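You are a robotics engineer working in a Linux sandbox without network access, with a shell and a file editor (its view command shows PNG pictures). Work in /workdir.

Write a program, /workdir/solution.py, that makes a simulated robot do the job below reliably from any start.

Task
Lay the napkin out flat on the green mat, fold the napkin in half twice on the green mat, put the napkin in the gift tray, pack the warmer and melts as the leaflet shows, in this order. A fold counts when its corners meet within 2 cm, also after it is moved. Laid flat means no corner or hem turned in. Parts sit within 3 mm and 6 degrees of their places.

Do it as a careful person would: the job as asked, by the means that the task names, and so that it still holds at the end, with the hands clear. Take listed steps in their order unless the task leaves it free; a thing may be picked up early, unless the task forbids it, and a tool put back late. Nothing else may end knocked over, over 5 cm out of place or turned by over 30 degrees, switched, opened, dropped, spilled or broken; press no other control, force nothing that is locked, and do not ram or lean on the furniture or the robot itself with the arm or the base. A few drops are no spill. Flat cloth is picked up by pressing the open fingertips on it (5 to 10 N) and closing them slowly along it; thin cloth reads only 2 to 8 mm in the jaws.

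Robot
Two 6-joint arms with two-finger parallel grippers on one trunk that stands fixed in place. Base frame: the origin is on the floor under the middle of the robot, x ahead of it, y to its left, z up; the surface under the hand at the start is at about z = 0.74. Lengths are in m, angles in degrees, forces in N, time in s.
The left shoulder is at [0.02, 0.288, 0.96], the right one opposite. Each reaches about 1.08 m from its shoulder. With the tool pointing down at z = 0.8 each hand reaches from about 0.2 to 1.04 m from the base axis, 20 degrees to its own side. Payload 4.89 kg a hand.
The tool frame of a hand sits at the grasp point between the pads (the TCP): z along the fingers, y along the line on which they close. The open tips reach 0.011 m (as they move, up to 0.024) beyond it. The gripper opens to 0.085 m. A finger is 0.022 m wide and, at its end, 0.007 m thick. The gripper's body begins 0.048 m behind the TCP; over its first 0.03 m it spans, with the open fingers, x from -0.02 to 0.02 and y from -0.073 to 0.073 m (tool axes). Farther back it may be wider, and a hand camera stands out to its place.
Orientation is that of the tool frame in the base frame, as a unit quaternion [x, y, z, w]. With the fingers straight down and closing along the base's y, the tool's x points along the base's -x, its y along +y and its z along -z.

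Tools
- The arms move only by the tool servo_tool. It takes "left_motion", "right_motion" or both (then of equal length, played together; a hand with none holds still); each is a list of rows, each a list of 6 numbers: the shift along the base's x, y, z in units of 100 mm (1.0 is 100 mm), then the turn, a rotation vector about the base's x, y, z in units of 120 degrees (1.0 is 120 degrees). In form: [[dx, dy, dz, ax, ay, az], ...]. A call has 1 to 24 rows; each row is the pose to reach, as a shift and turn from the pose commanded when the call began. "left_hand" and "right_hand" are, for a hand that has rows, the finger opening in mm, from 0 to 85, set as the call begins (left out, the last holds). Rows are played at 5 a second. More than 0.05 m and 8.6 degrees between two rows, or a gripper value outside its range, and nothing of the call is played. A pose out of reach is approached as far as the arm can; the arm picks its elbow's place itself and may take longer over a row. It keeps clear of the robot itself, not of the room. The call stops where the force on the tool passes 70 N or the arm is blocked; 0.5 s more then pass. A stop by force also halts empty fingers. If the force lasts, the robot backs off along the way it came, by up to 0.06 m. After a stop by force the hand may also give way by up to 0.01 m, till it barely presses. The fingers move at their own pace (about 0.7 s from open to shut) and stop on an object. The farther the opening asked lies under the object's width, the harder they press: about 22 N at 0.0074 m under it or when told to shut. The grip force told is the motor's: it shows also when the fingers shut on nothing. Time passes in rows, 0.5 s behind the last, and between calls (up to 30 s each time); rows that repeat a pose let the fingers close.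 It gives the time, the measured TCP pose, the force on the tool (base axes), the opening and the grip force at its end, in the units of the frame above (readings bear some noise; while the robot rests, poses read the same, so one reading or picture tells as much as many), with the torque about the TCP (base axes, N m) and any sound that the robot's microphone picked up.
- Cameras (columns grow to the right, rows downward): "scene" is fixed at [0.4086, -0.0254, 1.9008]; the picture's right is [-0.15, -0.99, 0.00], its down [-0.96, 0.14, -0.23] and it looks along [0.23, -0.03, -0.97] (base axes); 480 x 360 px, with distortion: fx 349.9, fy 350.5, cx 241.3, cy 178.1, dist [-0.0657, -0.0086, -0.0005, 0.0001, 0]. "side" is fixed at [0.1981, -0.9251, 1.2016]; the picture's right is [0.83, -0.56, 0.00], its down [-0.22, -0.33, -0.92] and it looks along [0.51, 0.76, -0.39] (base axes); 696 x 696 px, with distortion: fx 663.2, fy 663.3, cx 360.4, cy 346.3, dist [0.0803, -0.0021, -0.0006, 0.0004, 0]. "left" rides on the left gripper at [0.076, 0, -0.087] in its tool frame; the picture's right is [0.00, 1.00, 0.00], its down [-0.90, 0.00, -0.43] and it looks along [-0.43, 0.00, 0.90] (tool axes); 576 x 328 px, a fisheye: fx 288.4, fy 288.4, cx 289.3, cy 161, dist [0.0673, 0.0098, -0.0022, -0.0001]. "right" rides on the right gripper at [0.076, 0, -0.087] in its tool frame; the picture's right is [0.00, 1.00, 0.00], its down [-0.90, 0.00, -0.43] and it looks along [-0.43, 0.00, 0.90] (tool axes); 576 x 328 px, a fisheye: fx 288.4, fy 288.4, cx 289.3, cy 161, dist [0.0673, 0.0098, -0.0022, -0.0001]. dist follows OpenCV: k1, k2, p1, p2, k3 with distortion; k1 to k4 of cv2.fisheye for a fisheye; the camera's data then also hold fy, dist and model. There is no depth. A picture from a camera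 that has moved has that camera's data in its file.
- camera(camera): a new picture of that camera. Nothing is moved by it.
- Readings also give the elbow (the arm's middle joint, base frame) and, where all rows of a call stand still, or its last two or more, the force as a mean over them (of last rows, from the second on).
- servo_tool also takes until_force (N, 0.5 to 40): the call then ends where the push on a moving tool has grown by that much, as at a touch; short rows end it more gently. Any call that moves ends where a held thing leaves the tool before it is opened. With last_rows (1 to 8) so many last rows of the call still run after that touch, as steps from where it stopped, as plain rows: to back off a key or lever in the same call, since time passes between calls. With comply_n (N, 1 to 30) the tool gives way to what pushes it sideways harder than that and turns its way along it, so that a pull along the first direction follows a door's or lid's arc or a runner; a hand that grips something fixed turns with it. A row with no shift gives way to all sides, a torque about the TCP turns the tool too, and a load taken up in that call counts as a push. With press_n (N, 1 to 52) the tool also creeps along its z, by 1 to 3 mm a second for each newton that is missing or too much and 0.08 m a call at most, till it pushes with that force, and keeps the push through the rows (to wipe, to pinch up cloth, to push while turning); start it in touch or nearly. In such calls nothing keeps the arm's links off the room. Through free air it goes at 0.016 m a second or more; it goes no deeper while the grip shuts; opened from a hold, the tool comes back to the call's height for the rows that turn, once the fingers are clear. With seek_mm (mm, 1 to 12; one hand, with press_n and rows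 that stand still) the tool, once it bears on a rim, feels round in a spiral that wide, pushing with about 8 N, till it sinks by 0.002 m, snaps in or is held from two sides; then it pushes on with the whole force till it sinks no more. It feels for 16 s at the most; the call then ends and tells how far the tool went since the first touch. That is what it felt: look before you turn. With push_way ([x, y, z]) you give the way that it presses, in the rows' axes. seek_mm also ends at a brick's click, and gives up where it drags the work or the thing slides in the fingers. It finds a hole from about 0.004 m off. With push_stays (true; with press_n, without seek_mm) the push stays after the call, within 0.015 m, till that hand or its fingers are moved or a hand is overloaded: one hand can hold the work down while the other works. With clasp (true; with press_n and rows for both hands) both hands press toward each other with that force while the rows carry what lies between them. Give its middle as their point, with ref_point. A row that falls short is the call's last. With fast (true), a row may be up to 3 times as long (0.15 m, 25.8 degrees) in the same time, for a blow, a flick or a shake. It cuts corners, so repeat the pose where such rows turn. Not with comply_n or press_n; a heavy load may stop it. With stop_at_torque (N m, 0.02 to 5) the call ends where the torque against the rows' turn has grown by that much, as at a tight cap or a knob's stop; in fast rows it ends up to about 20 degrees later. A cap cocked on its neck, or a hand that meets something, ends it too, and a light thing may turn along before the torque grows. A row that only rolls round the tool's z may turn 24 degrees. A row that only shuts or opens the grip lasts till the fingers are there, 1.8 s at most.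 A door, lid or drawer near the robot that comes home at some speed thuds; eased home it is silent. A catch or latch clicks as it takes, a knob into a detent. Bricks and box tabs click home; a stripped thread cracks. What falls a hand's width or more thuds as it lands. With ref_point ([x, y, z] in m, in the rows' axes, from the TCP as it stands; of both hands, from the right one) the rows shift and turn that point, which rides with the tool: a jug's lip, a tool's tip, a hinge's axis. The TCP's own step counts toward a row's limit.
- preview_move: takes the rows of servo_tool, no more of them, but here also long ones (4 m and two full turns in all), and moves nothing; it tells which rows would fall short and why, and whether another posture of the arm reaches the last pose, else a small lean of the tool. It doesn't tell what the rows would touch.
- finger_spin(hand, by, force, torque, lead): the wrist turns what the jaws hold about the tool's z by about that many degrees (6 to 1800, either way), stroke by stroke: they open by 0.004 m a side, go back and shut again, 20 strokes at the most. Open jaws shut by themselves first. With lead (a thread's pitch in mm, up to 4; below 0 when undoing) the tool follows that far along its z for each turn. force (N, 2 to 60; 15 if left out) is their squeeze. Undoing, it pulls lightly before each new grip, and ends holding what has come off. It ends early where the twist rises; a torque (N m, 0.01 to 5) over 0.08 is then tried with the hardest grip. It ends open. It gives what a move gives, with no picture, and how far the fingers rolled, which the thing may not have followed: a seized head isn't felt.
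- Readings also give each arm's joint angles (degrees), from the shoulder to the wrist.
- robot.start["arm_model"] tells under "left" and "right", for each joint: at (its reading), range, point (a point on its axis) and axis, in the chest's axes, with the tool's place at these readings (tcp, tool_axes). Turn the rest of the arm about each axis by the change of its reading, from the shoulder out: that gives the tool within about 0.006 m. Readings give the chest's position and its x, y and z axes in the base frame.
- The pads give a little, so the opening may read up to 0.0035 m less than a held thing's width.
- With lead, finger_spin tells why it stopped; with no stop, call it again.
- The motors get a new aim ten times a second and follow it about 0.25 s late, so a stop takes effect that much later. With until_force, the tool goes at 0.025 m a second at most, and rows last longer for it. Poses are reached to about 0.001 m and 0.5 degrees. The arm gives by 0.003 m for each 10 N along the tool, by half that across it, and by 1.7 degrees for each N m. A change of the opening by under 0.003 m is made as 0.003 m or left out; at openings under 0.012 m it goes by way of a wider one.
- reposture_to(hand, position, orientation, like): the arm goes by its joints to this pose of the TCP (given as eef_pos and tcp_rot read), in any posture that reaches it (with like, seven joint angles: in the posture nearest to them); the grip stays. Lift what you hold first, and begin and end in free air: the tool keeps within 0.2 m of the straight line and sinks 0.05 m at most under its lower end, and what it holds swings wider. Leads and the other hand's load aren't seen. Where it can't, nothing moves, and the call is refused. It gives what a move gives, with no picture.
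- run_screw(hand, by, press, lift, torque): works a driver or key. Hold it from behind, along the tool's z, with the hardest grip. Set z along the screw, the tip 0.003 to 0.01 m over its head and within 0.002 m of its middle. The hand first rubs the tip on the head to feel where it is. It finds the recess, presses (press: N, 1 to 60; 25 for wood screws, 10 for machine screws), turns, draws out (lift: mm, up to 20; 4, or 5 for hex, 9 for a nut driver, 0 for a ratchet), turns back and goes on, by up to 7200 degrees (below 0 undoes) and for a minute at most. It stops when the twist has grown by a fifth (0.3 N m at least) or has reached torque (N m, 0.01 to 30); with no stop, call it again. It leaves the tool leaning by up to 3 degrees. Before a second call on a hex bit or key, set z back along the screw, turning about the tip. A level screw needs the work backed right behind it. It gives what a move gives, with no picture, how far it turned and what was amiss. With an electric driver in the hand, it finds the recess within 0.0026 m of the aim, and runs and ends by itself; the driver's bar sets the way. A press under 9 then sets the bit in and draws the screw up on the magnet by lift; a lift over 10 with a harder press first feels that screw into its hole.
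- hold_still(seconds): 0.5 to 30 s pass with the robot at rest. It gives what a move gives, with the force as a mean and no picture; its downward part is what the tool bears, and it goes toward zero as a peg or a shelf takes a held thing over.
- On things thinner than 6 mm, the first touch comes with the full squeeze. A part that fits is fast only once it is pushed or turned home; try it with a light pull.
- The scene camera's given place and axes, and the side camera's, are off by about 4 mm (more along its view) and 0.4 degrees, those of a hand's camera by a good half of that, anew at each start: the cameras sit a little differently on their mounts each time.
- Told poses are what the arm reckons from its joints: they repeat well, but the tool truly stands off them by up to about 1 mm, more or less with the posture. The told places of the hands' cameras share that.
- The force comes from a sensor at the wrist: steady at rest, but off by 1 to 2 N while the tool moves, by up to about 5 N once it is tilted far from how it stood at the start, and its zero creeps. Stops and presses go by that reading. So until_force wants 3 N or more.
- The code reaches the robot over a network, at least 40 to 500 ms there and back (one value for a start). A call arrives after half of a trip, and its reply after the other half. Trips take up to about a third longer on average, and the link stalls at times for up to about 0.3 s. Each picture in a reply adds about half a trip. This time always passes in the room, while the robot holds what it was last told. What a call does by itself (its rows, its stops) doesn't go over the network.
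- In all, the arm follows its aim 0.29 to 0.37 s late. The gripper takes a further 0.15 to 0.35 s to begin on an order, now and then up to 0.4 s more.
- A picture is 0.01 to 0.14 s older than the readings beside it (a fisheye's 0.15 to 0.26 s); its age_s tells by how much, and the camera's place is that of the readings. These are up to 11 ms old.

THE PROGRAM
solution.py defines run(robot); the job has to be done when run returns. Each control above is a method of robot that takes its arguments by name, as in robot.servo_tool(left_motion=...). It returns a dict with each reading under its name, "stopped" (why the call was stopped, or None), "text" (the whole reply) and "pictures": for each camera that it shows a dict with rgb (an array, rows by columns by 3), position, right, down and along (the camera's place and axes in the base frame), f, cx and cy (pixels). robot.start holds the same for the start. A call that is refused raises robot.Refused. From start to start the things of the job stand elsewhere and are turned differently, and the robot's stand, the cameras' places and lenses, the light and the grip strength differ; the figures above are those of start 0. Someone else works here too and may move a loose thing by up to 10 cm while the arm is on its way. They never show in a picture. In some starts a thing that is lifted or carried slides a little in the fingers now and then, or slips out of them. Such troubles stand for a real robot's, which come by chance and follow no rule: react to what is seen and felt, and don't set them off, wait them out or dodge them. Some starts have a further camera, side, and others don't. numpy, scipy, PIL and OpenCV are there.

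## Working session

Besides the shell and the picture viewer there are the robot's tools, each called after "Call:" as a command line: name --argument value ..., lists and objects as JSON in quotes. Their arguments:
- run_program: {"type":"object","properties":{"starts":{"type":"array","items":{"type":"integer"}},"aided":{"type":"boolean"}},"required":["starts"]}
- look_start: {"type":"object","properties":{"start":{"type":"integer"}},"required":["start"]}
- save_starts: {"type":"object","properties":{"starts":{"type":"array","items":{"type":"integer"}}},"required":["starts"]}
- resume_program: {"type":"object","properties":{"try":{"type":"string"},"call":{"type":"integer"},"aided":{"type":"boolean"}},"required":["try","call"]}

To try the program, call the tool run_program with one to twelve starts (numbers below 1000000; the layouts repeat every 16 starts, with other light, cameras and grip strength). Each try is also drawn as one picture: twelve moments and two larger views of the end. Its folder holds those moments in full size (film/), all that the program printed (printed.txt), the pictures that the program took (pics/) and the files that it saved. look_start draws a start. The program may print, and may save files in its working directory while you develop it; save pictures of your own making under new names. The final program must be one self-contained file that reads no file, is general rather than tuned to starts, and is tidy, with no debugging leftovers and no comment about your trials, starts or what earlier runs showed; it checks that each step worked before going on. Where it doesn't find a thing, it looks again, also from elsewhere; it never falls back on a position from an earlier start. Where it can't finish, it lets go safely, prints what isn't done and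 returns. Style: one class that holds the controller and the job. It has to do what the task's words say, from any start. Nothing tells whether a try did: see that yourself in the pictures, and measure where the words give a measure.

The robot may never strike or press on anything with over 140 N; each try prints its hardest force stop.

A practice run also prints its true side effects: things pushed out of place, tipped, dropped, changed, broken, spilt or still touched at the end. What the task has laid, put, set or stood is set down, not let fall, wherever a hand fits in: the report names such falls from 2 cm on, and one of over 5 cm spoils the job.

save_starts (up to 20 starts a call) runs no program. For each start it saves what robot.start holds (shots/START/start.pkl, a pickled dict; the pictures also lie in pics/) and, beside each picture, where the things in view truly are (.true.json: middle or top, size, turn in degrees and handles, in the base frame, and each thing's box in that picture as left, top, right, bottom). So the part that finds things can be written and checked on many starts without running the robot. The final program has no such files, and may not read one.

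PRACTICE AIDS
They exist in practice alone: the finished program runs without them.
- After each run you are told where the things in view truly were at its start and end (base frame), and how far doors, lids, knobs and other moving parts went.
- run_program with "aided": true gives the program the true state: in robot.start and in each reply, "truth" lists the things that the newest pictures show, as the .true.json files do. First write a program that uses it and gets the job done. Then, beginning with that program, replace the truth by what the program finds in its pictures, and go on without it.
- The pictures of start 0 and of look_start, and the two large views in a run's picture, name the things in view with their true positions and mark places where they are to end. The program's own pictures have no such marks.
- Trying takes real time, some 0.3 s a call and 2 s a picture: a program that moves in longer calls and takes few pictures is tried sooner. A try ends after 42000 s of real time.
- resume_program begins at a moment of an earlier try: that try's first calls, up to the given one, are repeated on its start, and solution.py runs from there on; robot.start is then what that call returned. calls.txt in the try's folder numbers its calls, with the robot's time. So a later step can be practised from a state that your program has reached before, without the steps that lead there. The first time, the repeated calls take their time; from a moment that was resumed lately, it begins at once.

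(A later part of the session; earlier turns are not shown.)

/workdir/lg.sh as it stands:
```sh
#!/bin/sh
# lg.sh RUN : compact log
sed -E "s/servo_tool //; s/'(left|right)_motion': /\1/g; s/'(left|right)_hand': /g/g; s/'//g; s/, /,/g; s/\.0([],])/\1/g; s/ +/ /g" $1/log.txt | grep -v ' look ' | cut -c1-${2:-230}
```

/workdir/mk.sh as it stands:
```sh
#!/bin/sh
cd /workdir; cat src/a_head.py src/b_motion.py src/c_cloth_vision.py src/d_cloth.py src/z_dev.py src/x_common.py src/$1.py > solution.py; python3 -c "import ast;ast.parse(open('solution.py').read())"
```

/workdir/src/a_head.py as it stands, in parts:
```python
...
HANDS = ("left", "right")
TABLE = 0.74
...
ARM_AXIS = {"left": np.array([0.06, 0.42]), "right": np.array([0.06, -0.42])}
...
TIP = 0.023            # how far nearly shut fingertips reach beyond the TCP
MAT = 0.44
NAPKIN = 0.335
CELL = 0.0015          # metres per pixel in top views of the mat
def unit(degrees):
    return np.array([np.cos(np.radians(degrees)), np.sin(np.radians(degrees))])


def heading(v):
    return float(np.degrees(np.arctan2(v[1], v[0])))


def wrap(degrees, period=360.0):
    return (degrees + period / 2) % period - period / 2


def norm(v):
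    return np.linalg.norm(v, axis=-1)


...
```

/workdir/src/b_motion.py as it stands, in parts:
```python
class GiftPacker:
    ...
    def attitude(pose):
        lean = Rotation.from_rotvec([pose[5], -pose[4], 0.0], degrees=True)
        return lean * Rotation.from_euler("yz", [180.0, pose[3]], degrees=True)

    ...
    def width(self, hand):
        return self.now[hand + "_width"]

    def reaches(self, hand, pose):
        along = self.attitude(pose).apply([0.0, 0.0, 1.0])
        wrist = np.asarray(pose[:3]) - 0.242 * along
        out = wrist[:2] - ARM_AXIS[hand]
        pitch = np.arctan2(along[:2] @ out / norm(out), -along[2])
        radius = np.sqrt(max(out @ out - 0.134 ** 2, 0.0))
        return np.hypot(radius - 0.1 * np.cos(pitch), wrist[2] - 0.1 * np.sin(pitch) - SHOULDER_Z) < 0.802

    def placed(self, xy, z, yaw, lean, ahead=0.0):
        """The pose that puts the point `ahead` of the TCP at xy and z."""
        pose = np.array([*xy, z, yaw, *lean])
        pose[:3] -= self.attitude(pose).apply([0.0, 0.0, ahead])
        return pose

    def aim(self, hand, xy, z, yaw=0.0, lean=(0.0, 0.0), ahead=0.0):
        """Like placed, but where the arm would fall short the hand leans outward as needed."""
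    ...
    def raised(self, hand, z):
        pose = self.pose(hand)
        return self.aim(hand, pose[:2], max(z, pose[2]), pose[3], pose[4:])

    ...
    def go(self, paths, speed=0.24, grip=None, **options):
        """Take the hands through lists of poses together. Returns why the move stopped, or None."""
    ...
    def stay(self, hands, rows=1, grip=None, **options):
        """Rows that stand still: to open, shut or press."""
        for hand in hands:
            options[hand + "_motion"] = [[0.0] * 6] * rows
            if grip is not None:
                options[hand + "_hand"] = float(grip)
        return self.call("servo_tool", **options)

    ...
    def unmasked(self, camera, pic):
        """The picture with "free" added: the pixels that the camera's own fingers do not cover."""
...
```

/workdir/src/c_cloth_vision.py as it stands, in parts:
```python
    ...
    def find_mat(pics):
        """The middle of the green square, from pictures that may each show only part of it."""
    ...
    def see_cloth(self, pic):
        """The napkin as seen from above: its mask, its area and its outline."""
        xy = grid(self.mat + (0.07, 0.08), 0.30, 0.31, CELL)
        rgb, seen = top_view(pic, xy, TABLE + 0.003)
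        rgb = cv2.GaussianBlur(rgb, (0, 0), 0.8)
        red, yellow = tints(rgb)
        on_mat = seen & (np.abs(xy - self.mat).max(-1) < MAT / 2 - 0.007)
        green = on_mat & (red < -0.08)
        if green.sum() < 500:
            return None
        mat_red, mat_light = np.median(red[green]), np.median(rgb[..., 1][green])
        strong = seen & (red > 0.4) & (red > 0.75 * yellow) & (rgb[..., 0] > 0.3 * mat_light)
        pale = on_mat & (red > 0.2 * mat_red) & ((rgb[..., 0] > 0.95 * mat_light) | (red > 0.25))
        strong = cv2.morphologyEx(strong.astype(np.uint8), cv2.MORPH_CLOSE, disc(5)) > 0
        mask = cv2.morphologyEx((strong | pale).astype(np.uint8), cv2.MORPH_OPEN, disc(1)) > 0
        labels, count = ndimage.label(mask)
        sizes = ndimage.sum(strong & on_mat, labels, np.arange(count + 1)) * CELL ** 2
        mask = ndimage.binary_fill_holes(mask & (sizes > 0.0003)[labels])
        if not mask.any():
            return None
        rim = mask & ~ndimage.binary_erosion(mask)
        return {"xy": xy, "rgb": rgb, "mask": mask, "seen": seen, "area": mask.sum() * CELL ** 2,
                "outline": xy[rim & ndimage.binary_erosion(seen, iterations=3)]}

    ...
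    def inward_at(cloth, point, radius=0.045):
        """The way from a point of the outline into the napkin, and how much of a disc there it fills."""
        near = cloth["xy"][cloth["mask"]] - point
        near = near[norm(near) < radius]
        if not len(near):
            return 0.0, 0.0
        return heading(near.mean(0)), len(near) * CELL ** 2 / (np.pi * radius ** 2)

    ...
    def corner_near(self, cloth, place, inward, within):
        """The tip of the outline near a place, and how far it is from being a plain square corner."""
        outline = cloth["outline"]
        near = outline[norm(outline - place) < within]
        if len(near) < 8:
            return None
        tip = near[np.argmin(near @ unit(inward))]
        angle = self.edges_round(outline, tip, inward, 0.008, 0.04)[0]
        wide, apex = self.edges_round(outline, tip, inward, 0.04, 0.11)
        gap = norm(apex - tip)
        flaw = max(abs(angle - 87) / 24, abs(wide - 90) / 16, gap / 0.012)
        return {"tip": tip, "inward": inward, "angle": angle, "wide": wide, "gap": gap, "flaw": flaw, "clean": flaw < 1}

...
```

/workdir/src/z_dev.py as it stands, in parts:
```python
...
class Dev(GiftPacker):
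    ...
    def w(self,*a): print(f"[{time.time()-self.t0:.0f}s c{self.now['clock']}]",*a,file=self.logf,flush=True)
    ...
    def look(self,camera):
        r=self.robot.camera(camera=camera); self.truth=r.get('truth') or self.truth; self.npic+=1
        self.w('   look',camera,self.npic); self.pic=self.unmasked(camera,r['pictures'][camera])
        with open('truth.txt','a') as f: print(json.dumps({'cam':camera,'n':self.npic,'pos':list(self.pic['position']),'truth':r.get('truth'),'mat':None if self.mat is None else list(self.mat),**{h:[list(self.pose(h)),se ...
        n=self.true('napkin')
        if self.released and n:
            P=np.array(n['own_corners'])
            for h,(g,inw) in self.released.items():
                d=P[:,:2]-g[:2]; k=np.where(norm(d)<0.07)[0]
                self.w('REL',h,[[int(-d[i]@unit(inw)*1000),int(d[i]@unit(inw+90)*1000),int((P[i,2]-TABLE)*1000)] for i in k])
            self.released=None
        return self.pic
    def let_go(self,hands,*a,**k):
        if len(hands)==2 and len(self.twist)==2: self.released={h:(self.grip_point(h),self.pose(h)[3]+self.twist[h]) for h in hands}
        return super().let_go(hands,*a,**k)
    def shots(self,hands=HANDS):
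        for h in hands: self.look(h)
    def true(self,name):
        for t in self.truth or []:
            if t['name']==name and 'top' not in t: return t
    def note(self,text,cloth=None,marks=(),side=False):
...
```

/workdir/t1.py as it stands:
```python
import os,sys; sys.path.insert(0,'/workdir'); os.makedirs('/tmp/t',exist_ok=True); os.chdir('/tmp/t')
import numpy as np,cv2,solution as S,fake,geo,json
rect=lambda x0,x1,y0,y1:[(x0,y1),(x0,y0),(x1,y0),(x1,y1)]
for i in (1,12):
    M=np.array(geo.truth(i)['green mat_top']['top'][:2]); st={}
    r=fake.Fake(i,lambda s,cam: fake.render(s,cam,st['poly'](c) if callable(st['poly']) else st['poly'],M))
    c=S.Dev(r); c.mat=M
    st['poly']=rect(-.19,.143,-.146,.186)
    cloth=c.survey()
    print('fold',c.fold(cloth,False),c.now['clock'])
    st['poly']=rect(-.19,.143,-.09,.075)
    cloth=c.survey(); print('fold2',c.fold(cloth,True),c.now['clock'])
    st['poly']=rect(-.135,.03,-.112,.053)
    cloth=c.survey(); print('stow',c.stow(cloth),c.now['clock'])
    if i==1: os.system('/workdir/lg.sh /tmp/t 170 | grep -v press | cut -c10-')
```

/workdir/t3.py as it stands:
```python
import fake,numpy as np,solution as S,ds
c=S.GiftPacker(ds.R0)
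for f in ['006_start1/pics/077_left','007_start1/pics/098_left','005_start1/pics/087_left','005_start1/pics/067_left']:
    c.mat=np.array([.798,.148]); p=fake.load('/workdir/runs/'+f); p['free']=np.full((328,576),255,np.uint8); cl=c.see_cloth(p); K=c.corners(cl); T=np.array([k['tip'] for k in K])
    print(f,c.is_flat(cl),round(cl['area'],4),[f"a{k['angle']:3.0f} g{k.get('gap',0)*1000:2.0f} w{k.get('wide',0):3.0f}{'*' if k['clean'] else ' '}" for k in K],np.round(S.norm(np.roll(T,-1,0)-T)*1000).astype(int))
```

```bash
cd /workdir; python3 - <<'E'
s=open('/workdir/src/c_cloth_vision.py').read()
a=s.index("        gap = norm(apex - tip)")
s=s[:a]+'''        cut = (tip - apex) @ unit(inward)
        flaw = max((angle - 90) / 24, (90 - angle) / 42, abs(wide - 90) / 16, cut / 0.011, norm(tip - apex) / 0.018)
        return {"tip": tip, "inward": inward, "angle": angle, "wide": wide, "gap": cut, "flaw": flaw, "clean": flaw < 1}

    def corners(self, cloth):
        """The four corners of a napkin that lies roughly square, counterclockwise from the near left one."""
        turn = wrap(cv2.minAreaRect(cloth["outline"].astype(np.float32) * 1000)[2], 90)
        return [self.corner_near(cloth, self.mat, inward, 1.0) for inward in turn - 45 + 90 * np.arange(4)]

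    def measure(self, cloth):
        """The lengths of the four sides, and how far the outline strays from them."""
        tips = np.array([corner["tip"] for corner in self.corners(cloth)])
        sides = np.roll(tips, -1, 0) - tips
        inside = np.min([(cloth["outline"] - tip) @ unit(heading(side) + 90) for tip, side in zip(tips, sides)], 0)
        return norm(sides), np.abs(inside).max()

    def is_flat(self, cloth):
        corners, (sides, stray) = self.corners(cloth), self.measure(cloth)
        return (all(corner["clean"] and np.abs(corner["tip"] - self.mat).max() < MAT / 2 for corner in corners)
                and sides.min() > NAPKIN - 0.027 and stray < 0.017 and cloth["area"] > 0.91 * NAPKIN ** 2)

    def is_folded(self, cloth, times):
        sides, stray = self.measure(cloth)
        wanted = NAPKIN / 2 * np.array([1, 2, 1, 2] if times == 1 else [1, 1, 1, 1])
        return np.abs(sides - wanted).max() < 0.03 and stray < 0.025

'''
s=s.replace('''        rim = mask & ~ndimage.binary_erosion(mask)
        return {"xy": xy, "rgb": rgb, "mask": mask, "seen": seen, "area": mask.sum() * CELL ** 2,
                "outline": xy[rim & ndimage.binary_erosion(seen, iterations=3)]}''','''        rim = mask & ~ndimage.binary_erosion(mask) & ndimage.binary_erosion(seen, iterations=3)
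        if rim.sum() < 20:
            return None
        return {"xy": xy, "rgb": rgb, "mask": mask, "area": mask.sum() * CELL ** 2, "outline": xy[rim]}''').replace('''        if not mask.any():
            return None
''','')
open('/workdir/src/c_cloth_vision.py','w').write(s)
E
cat > src/d_cloth.py <<'E'
    # ------------------------------------------------------------------ handling the napkin

    PRESS_OFF, EDGE2, INSET = True, False, 0.027

    def on_mat(self, x, y):
        return self.mat + (x, y)

    def park(self, hand):
        return self.aim(hand, self.on_mat(-0.12, 0.27) if hand == "left" else self.on_mat(-0.17, -0.44), 1.0)

    def survey(self):
        """Look down on the whole mat with the left hand, the right one out of the way."""
        self.go({"left": [self.raised("left", 0.86), self.aim("left", self.on_mat(-0.11, 0.02), 1.17)],
                 "right": [self.raised("right", 0.86), self.park("right")]}, grip=dict.fromkeys(HANDS, 85))
        return self.see_cloth(self.look("left"))

    def right_view(self):
        """Look at the near half of the mat with the right hand, while the left one holds the napkin."""
        self.go({"right": [self.raised("right", 0.86), self.aim("right", self.on_mat(-0.19, -0.12), 1.02, 30)]},
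                grip={"right": 85})
        return self.see_cloth(self.look("right"))

    def pinch_pose(self, hand, xy, up, yaw, pitch=0.0):
        """Fingertips level over xy; to reach, the hand leans along its heading and turns outward."""
        out = heading(xy - ARM_AXIS[hand])
        for share in np.linspace(0.0, 1.0, 10):
            way = yaw + share * wrap(out - yaw, 180)
            for more in np.arange(0, 14 + 20 * share, 2):
                slant = pitch + more * np.sign(unit(way) @ unit(out))
                pose = self.placed(xy, TABLE + up + 0.011 * abs(np.sin(np.radians(slant))), way, slant * unit(way), TIP)
                if self.reaches(hand, pose + (0, 0, 0.07, 0, 0, 0)):
                    return pose
        return pose

    def awkward(self, hand, xy, inward):
        """From 0 up: how badly a hand gets at a place, for its reach and for the leaflet."""
        pose = self.pinch_pose(hand, xy, 0.0, inward)
        by_leaflet = xy[0] > self.mat[0] + 0.17 and xy[1] < self.mat[1] - 0.1
        return abs(wrap(pose[3] - inward, 180)) / 30 + norm(pose[4:]) / 40 + 2 * by_leaflet

    def hover(self, spots, opening, turn=0.0, pitch=0.0):
        """Open the jaws over spots of the napkin. spots: hand -> (xy, way in which the cloth will leave).

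        turn is how far the hands will have to turn afterwards.
        """
        poses = {}
        for hand, (xy, inward) in spots.items():
            facing = self.facing(hand, xy)
            options = [facing + wrap(inward + flip - facing) for flip in (0, 180)]
            yaw = min(options, key=lambda yaw: max(abs(yaw - facing), abs(yaw + turn - facing), 160))
            poses[hand] = [self.raised(hand, 0.85), self.pinch_pose(hand, xy, 0.075, yaw, pitch)]
        self.go(poses, grip=dict.fromkeys(spots, opening))

    def nip(self, spots, pitch=0.0, press=True):
        """From hovering, set the open fingertips on the spots and shut them. Returns the hands that got nothing."""
        yaws = {hand: self.pose(hand)[3] + wrap(inward - self.pose(hand)[3], 180) for hand, (_, inward) in spots.items()}
        self.go({hand: self.pinch_pose(hand, xy, 0.005 if press else 0.009, yaws[hand], pitch)
                 for hand, (xy, _) in spots.items()}, speed=0.15)
        if press:
            self.bear_down(spots, 6)
            self.stay(spots, grip=0, press_n=6)
        else:
            self.stay(spots, grip=0)
        for hand, (_, inward) in spots.items():
            self.twist[hand] = inward - self.pose(hand)[3]
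        return [hand for hand in spots if not self.holds(hand)]

    def pinch(self, targets, inset, turn=0.0, corner=True):
        """Pinch the napkin up at points of its outline. targets: hand -> (point, way into the napkin)."""
        for deeper in (0.0, 0.008):
            spots = {hand: (point + inset * unit(inward), inward) for hand, (point, inward) in targets.items()}
            self.hover(spots, 38, turn)
            for hand, (point, inward) in targets.items():
                cloth = self.see_cloth(self.look(hand))
                near = np.zeros((0, 2)) if cloth is None else cloth["outline"][norm(cloth["outline"] - point) < 0.028]
                if len(near) < 8:
                    return False
                point = near[np.argmin(near @ unit(inward) if corner else norm(near - point))]
                spots[hand] = (point + (inset + deeper) * unit(inward), inward)
            targets = {hand: targets[hand] for hand in self.nip(spots)}
            if not targets:
                return True
            self.let_go(targets)
        return False

    def bear_down(self, hands, force):
        for _ in range(4):
            self.stay(hands, 3, press_n=force)
            if all(self.now[hand + "_ft_force"][2] > 0.7 * force for hand in hands):
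                break

    def holds(self, hand):
        return 0.0003 < self.width(hand) < 0.018

    def holding(self, hand, xy, up, inward, pitch=0.0):
        """A pose with the fingertips `up` over xy and the held cloth leaving them along inward."""
        now = self.pose(hand)[3]
        yaw = now + wrap(inward - self.twist[hand] - now)
        z = TABLE + up + 0.011 * abs(np.sin(np.radians(pitch)))
        return self.aim(hand, xy, z, yaw, pitch * unit(inward), TIP)

    def abreast(self, middle, up, way, span, pitch=0.0, splay=45):
        """Poses for both hands on one edge of the napkin, which lies square to way."""
        side = 1 if -135 < wrap(way) <= 45 else -1
        return {hand: self.holding(hand, middle + sign * span / 2 * unit(way + 90), up, way - sign * splay, pitch)
                for hand, sign in (("left", side), ("right", -side))}

    def carry(self, stations, speed=0.22):
        """Take the napkin through stations; tells whether the hands still hold it."""
        stopped = self.go({hand: [station[hand] for station in stations] for hand in stations[0]}, speed=speed)
        return not stopped and all(self.holds(hand) for hand in stations[0])

    def grip_point(self, hand):
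        pose = self.pose(hand)
        return pose[:3] + self.attitude(pose).apply([0.0, 0.0, TIP])

    def grip_middle(self):
        return (self.grip_point("left")[:2] + self.grip_point("right")[:2]) / 2

    def span(self):
        return norm(self.grip_point("left")[:2] - self.grip_point("right")[:2])

    def tension(self):
        across = unit(heading(self.grip_point("left") - self.grip_point("right")))
        return (np.array(self.now["right_ft_force"]) - self.now["left_ft_force"])[:2] @ across / 2

    def tauten(self, station, span, most, step):
        """Move the hands apart until the cloth between them pulls. station: span -> poses. Returns the span then."""
        while self.tension() < 0.8 and span < most:
            span = min(span + step, most)
            if not self.carry([station(span)]):
                return None
        return span

    def let_go(self, hands, opening=36, flatten=False):
        if flatten:
            self.bear_down(hands, 3)
            self.stay(hands, grip=opening, press_n=3)
        else:
            self.stay(hands, grip=opening)
        self.go({hand: self.raised(hand, 0.85) for hand in hands})

    def abandon(self):
        """Lay whatever is still held down on the mat."""
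        lifted = [hand for hand in HANDS if self.holds(hand) and self.pose(hand)[2] > TABLE + 0.08]
        others = [hand for hand in HANDS if hand not in lifted]
        if others:
            self.let_go(others)
        if lifted:
            poses = {hand: self.pose(hand) for hand in lifted}
            middle = np.mean([pose[:2] for pose in poses.values()], 0)
            if others:
                self.go({others[0]: [self.raised(others[0], 0.9), self.park(others[0])]})
            self.go({hand: [self.raised(hand, TABLE + 0.4)]
                     + [self.aim(hand, pose[:2] - middle + self.on_mat(x, 0.02), TABLE + up, pose[3])
                        for x, up in ((-0.18, 0.4), (0.08, 0.04))] for hand, pose in poses.items()})
            self.let_go(lifted)

    # ------------------------------------------------------------------ spreading the napkin

    def trail(self, cloth, tip):
        """Hang the napkin by a tip in front of the table and draw it back over the edge.

        Its lowest corner is wiped out straight and ends nearest to the robot.
        """
        inward, fill = self.inward_at(cloth, tip)
        facing = self.facing("left", self.mat)
        yaw = facing + wrap(inward - facing)
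        turn = min((wrap(-160 - inward) + more for more in (-360, 0, 360)),
                   key=lambda turn: min(max(abs(yaw + flip - facing), abs(yaw + flip + turn - facing), 160)
                                        for flip in (-180, 0, 180)) + abs(turn) / 1000)
        self.note("tip", cloth, [tip])
        if not self.pinch({"left": (tip, inward)}, 0.027 if fill > 0.2 else 0.034, turn):
            return False
        yaw = self.pose("left")[3]

        def at(xy, up, share=1.0):
            return {"left": self.aim("left", xy, TABLE + up, yaw + share * turn, ahead=TIP)}

        brink = self.on_mat(-0.35, -0.1)
        return (self.carry([at(tip + 0.04 * unit(inward), 0.15, 0.0), at(self.on_mat(-0.1, -0.04), 0.47, 0.0)])
                and self.carry([at(brink, 0.47), at(brink, 0.21)])
                and self.carry([at(self.on_mat(-0.15, -0.08), 0.2), at(self.on_mat(0.11, 0.04), 0.09),
                                at(self.on_mat(0.23, 0.12), 0.015)]))

    def open_up(self, cloth, avoid):
        """From any heap to a napkin that lies roughly square."""
        def bluntness(point):
            inward, fill = self.inward_at(cloth, point)
            return fill + 0.1 * self.awkward("left", point, inward) + 0.3 * sum(norm(point - old) < 0.04 for old in avoid)

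        tip = min(cloth["outline"][::4], key=bluntness)
        avoid.append(tip)
        for _ in range(4):
            if not self.trail(cloth, tip):
                return False
            cloth, grip = self.right_view(), self.grip_point("left")[:2]
            if cloth is None:
                return False
            tip = cloth["outline"][np.argmax(norm(cloth["outline"] - grip))]
            self.note(f"trail L={norm(tip - grip):.3f}", cloth, [tip])
            if norm(tip - grip) > 0.4:
                break
            self.let_go(["left"])
            self.go({"right": self.park("right")})
        else:
            return False

        ring = cloth["outline"][np.abs(norm(cloth["outline"] - tip) - 0.095) < 0.002]
        hem = ring[np.argmin(ring @ unit(heading(grip - tip) + 90))]
        if not self.pinch({"right": (hem, self.inward_at(cloth, hem, 0.03)[0])}, 0.015, corner=False):
            return False
        span = self.span() - 0.005

        def at(x, up):
            return self.abreast(self.on_mat(x, span / 2 - 0.14), up, 0, span, splay=80)

        if not (self.carry([{hand: self.raised(hand, 0.9) for hand in HANDS}, at(-0.1, 0.31)])
                and self.carry([at(-0.34, 0.31), at(-0.34, 0.19)])
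                and self.carry([at(-0.17, 0.18), at(0.07, 0.04), at(0.11, 0.012)])):
            return False
        line = heading(self.grip_point("left") - self.grip_point("right"))
        self.let_go(["right"])
        cloth, grip = self.right_view(), self.grip_point("left")[:2]
        if cloth is None:
            return False
        tip = cloth["outline"][np.argmax(cloth["outline"] @ unit(line + 90))]
        self.note(f"corner d={norm(tip - grip):.3f}", cloth, [tip])
        return (0.22 < norm(tip - grip) < 0.35 and self.pinch({"right": (tip, self.inward_at(cloth, tip)[0])}, self.INSET)
                and self.lay(0, min(self.span(), 0.275)))

    def lay(self, way, span):
        """With two neighbouring corners held, hang the napkin and lay it out along x."""
        high = self.on_mat(-0.03, 0.0)
        if not self.carry([{hand: self.raised(hand, 0.86) for hand in HANDS}, self.abreast(high, 0.34, way, span)]):
            return False
        span = self.tauten(lambda wide: self.abreast(high, 0.34, way, wide), span, NAPKIN + 0.003 - 1.41 * self.INSET, 0.007)
        if span is None:
            return False
        self.note(f"hang span {span:.3f}", side=True)
        pitch = 0 if self.PRESS_OFF else 22

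        def at(x, up, pitch=0.0):
            return self.abreast(self.on_mat(x, 0.0 if way else 0.02), up, way, span, pitch)

        if way:
            laid = (self.carry([at(-0.34, 0.34), at(-0.34, 0.24)])
                    and self.carry([at(-0.15, 0.22), at(0.075, 0.05), at(0.115, 0.008)]))
        else:
            laid = (self.carry([at(0.17, 0.315)])
                    and self.carry([at(0.15, 0.29), at(0.06, 0.245), at(-0.15, 0.04, pitch), at(-0.172, 0.006, pitch)]))
        if laid:
            self.let_go(HANDS, 38, self.PRESS_OFF and max(norm(self.pose(hand)[4:]) for hand in HANDS) < 6)
        return laid

    @staticmethod
    def hem_targets(corners, first):
        """Which hand takes which end of the hem that runs from the corner `first` to the next one."""
        one, other = corners[first]["tip"], corners[(first + 1) % 4]["tip"]
        way = heading(other - one) + 90
        ends = [(one, way - 45), (other, way + 45)]
        return dict(zip(HANDS, ends[::-1] if first in (1, 2) else ends))

    def spread(self):
        """Lay the napkin out flat. Returns how it lies then, or None."""
        avoid, tried = [], []
        for _ in range(12):
            cloth = self.survey()
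            if cloth is None:
                return None
            corners, (sides, stray) = self.corners(cloth), self.measure(cloth)
            self.note("flat %d " % self.is_flat(cloth) + " ".join("%.1f" % c["flaw"] for c in corners)
                      + f" {np.round(sides * 1000).astype(int)} {stray:.3f}", cloth, [c["tip"] for c in corners])
            if self.is_flat(cloth):
                return cloth
            if self.now["clock"] > 300:
                return None

            def doubt(first):
                targets = self.hem_targets(corners, first).items()
                return (min(corners[first]["flaw"], 2) + min(corners[(first + 1) % 4]["flaw"], 2)
                        + abs(sides[first] - NAPKIN) / 0.02 + 0.7 * tried.count(first) + 0.3 * (first > 0)
                        + sum(self.awkward(hand, point + 0.03 * unit(inward), inward) for hand, (point, inward) in targets))

            first = min(range(4), key=doubt)
            if cloth["area"] > 0.062 and sides[first] > 0.24 and len(tried) < (5 if cloth["area"] > 0.09 else 3):
                tried.append(first)
                self.w("hem", first, [round(doubt(k), 1) for k in range(4)])
                done = (self.pinch(self.hem_targets(corners, first), self.INSET, 90 * (first % 2))
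                        and self.lay(180 * (first in (1, 2)), min(self.span(), 0.29)))
            else:
                tried = []
                done = self.open_up(cloth, avoid)
            if not done:
                self.note("abandon")
                self.abandon()
        return None

    # ------------------------------------------------------------------ folding the napkin

    def close_tips(self, hand, corners):
        """The tips of corners again, from the hand that hovers by them."""
        seen = self.see_cloth(self.look(hand))
        near = [seen and self.corner_near(seen, corner["tip"], corner["inward"], 0.025) for corner in corners]
        return np.array([corner["tip"] for corner in near]) if all(near) else None

    def fold(self, cloth, second):
        """Pinch both ends of the middle line, let the halves hang together and draw them down on the mat."""
        corners = self.corners(cloth)
        way, pitch, goal = (0, 8, self.on_mat(0.02, -0.03)) if second else (-90, 0, self.on_mat(-0.025, -0.095))
        hems = dict(zip(HANDS, [[corners[k] for k in hem] for hem in (((3, 0), (1, 2)) if second else ((2, 3), (0, 1)))]))
        tips = {hand: np.array([corner["tip"] for corner in hem]) for hand, hem in hems.items()}

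        def spots():
            left, right = tips["left"].mean(0), tips["right"].mean(0)
            line = heading(tips["left"][1] - tips["left"][0]) + 90 if second else heading(right - left)
            length = (right - left) @ unit(line)
            return {"left": (left + 0.02 * unit(line), line),
                    "right": (left + (length - (0.014 if second else 0.02)) * unit(line), line + 180)}

        self.hover(spots(), 44 if second else 38, pitch=pitch)
        tips = {hand: self.close_tips(hand, hems[hand]) for hand in HANDS}
        self.w("tips", [None if t is None else np.round((t - self.mat) * 1000).tolist() for t in tips.values()])
        if any(pair is None for pair in tips.values()) or self.nip(spots(), pitch):
            return False
        start, span = self.grip_middle(), self.span() + (0.0 if second else 0.004)

        def at(origin, along, up, wide=None):
            return self.abreast(origin + along * unit(way), up, way, wide or span, pitch, splay=90)

        back = -0.33 if second and self.EDGE2 else -0.23
        if not self.carry([at(start, 0.0, 0.06, self.span()), at(start, 0.0, 0.19), at(goal, back, 0.19)], 0.15):
            return False
        span = self.tauten(lambda wide: at(goal, back, 0.19, wide), span, span + (0.008 if second else 0.016), 0.004)
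        if span is None:
            return False
        self.note(f"hang {span:.3f}", side=True)
        touchdown = [at(goal, -0.22, 0.16), at(goal, -0.14, 0.135)]
        if second and self.EDGE2:
            touchdown = [at(goal, back, 0.115), at(goal, -0.14, 0.11)]
        if not self.carry([*touchdown, at(goal, -0.09, 0.1), at(goal, 0.0, 0.016 if second else 0.011)], 0.14):
            return False
        self.stay(HANDS, grip=24)
        self.carry([at(goal, 0.0, 0.1)] if second else [at(goal, 0.04, 0.009), at(goal, 0.045, 0.09)], 0.12)
        return True

    def stow(self, cloth):
        """Take the folded napkin by its last fold and draw it over the tray's rim into the bay."""
        ends = self.corners(cloth)[:1:-1]
        tips = [corner["tip"] for corner in ends]

        def spots():
            line = heading(tips[1] - tips[0])
            back = 0.015 * unit(line - 90)
            return {"left": (tips[0] + back + 0.019 * unit(line), line), "right": (tips[1] + back - 0.015 * unit(line), line + 180)}

        self.hover(spots(), 50, pitch=8)
        close = [self.close_tips(hand, [corner]) for hand, corner in zip(HANDS, ends)]
        if any(tip is None for tip in close):
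            return False
        tips = [tip[0] for tip in close]
        self.w("tips", np.round((np.array(tips) - self.mat) * 1000).tolist())
        if norm(tips[0] - tips[1]) < 0.15 or self.nip(spots(), 8, press=False):
            return False
        start, span, bay = self.grip_middle(), self.span(), self.on_mat(-0.113, -0.357)

        def at(origin, along, up):
            return self.abreast(origin + (along, 0.0), up, 0, span, 8, splay=90)

        if not self.carry([at(start, -0.04, 0.08), at(start, -0.1, 0.22), at(bay, -0.16, 0.22)], 0.16):
            return False
        self.note("hang", side=True)
        if not self.carry([at(bay, -0.16, 0.165), at(bay, -0.05, 0.14), at(bay, 0.03, 0.075), at(bay, 0.066, 0.034)], 0.12):
            return False
        self.let_go(HANDS, 24)
        return True
E
python3 - <<'E'
s=open('/workdir/src/z_dev.py').read()
a=s.index("        n=self.true('napkin')\n        if self.released"); b=s.index("    def shots")
s=s[:a]+"        return self.pic\n"+s[b:]
open('/workdir/src/z_dev.py','w').write(s)
E
cat > src/run4.py <<'E'

def run(robot):
    c=Dev(robot)
    c.mat=c.find_mat([c.unmasked(k,robot.start['pictures'][k]) for k in ('scene','left')])
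    j=int(os.getcwd().split('start')[-1]) if 'start' in os.getcwd() else 0
    c.PRESS_OFF=j%2==0; c.EDGE2=j//2%2==1
    c.w('mat',c.mat,'VAR press',c.PRESS_OFF,'edge2',c.EDGE2,os.getcwd())
    cloth=c.spread()
    if cloth is None: return
    for step in (0,1,2):
        for attempt in range(2):
            ok=c.fold(cloth,step==1) if step<2 else c.stow(cloth)
            if ok: break
            c.note('FAILED',side=True); c.shots(); c.abandon(); cloth=c.survey()
            if not (c.is_folded(cloth,step) if step else c.is_flat(cloth)): return
        if step<2:
            cloth=c.survey(); sides,stray=c.measure(cloth); c.note(f'fold{step+1} {c.is_folded(cloth,step+1)} {np.round(sides*1000).astype(int)} {stray:.3f}',cloth)
            if cloth['area']>0.075/(step+1): return
    c.go({'left':c.park('left'),'right':c.aim('right',c.on_mat(-0.14,-0.355),0.98)},grip={'right':85}); c.look('right'); c.note('end')
E
./mk.sh run4; cat >> t1.py <<'E'
    st['poly']=rect(-.19,.143,-.146,.186); cloth=c.spread(); print('spread',cloth is not None)
    for first in range(4):
        print(first,c.pinch(c.hem_targets(c.corners(cloth),first),.027,90*(first%2)),[np.round(c.pose(h),2).tolist() for h in S.HANDS],c.lay(180*(first in (1,2)),.29),[np.round(c.pose(h),2).tolist() for h in S.HANDS]); c.survey()
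    def poly(c):
        if c.now['clock']-t0<45: return [(-.17,-.08),(-.05,-.12),(.23,.12),(-.12,.04)]
        return [(-.17,.07),(.1,-.14),(.11,.24)]
    st['poly']=poly; t0=c.now['clock']
    cloth=c.survey(); print('open',c.open_up(cloth,[]),c.now['clock']-t0); c.abandon()
    st['poly']=[(-.19,.186),(-.19,-.146),(.143,-.146),(.1,.1)]; c.now['clock']=250; print(c.spread())
E
sed -i '/lg.sh/d' t1.py; python3 t1.py; python3 t3.py; grep hem /tmp/t/log.txt
```

```text
fold True 21.3
fold2 True 42.0
stow True 61.6
spread True
0 True [[0.63, 0.31, 0.77, -45.0, -0.0, 0.0], [0.63, 0.02, 0.77, 45.0, 0.0, 0.0]] True [[0.63, 0.32, 0.85, -45.0, 0.0, -0.0], [0.63, 0.02, 0.85, 45.0, 0.0, 0.0]]
1 True [[0.92, 0.03, 0.77, -45.26, 7.04, -7.1], [0.63, 0.02, 0.77, 44.74, 0.0, 0.0]] True [[0.91, 0.3, 0.85, 45.0, 0.0, 0.0], [0.91, -0.0, 0.85, 135.0, 10.78, 5.28]]
2 True [[0.92, 0.31, 0.77, -135.26, -0.0, -0.0], [0.91, 0.02, 0.77, 166.95, 19.48, -4.51]] True [[0.91, 0.3, 0.85, -135.0, -0.0, -0.0], [0.91, -0.0, 0.85, 167.22, 10.78, 5.28]]
3 True [[0.92, 0.31, 0.77, -135.0, -0.0, -0.0], [0.63, 0.31, 0.77, -63.39, -5.37, 10.73]] True [[0.63, 0.32, 0.85, -45.0, 0.0, -0.0], [0.63, 0.02, 0.85, 26.61, -0.0, 0.0]]
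open False 43.099999999999994
None
fold True 21.3
fold2 True 42.0
stow True 61.6
spread True
0 True [[0.43, 0.41, 0.77, -45.0, -0.0, 0.0], [0.43, 0.12, 0.77, 45.0, -0.0, -0.0]] True [[0.43, 0.42, 0.85, -45.0, -0.0, 0.0], [0.43, 0.12, 0.85, 45.0, 0.0, 0.0]]
1 True [[0.72, 0.12, 0.77, -45.0, -0.0, 0.0], [0.43, 0.12, 0.77, 45.0, 0.0, 0.0]] True [[0.71, 0.4, 0.85, 45.0, -0.0, -0.0], [0.71, 0.1, 0.85, 135.0, -0.0, 0.0]]
2 True [[0.72, 0.41, 0.77, -135.0, 0.0, 0.0], [0.72, 0.12, 0.77, 135.0, -0.0, 0.0]] True [[0.71, 0.4, 0.85, -135.0, 0.0, 0.0], [0.71, 0.1, 0.85, 135.0, -0.0, 0.0]]
3 True [[0.72, 0.41, 0.77, -135.0, 0.0, 0.0], [0.43, 0.41, 0.77, -45.0, -4.24, 4.24]] True [[0.43, 0.42, 0.85, -45.0, -0.0, 0.0], [0.43, 0.12, 0.85, 45.0, 0.0, 0.0]]
open False 41.099999999999994
None
006_start1/pics/077_left True 0.1062 ['a 82 g-0 w 88*', 'a 62 g-9 w 91*', 'a 93 g-1 w 94*', 'a 86 g 8 w 88*'] [326 321 332 323]
007_start1/pics/098_left False 0.053 ['a 94 g 4 w 92*', 'a 94 g 1 w 90*', 'a 90 g 2 w 90*', 'a 76 g-0 w 90*'] [160 322 149 341]
005_start1/pics/087_left False 0.0945 ['a 99 g 7 w 86*', 'a 92 g 2 w 91*', 'a 39 g-23 w102 ', 'a 64 g-2 w 96*'] [333 296 315 282]
005_start1/pics/067_left False 0.1058 ['a 75 g-0 w 87*', 'a107 g 3 w 95*', 'a 90 g 3 w 90*', 'a103 g14 w 91 '] [332 317 324 298]
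[3s c253.5] hem 1 [np.float64(1.6), np.float64(1.9), np.float64(7.0), np.float64(4.9)]
[4s c279.8] hem 0 [np.float64(2.3), np.float64(1.9), np.float64(7.0), np.float64(4.9)]
```

```bash
cd /workdir; sed -i "s/-t0<45/-t0<40/" t1.py; python3 t1.py | grep open
```

```text
open True 63.900000000000006
open True 61.89999999999998
```

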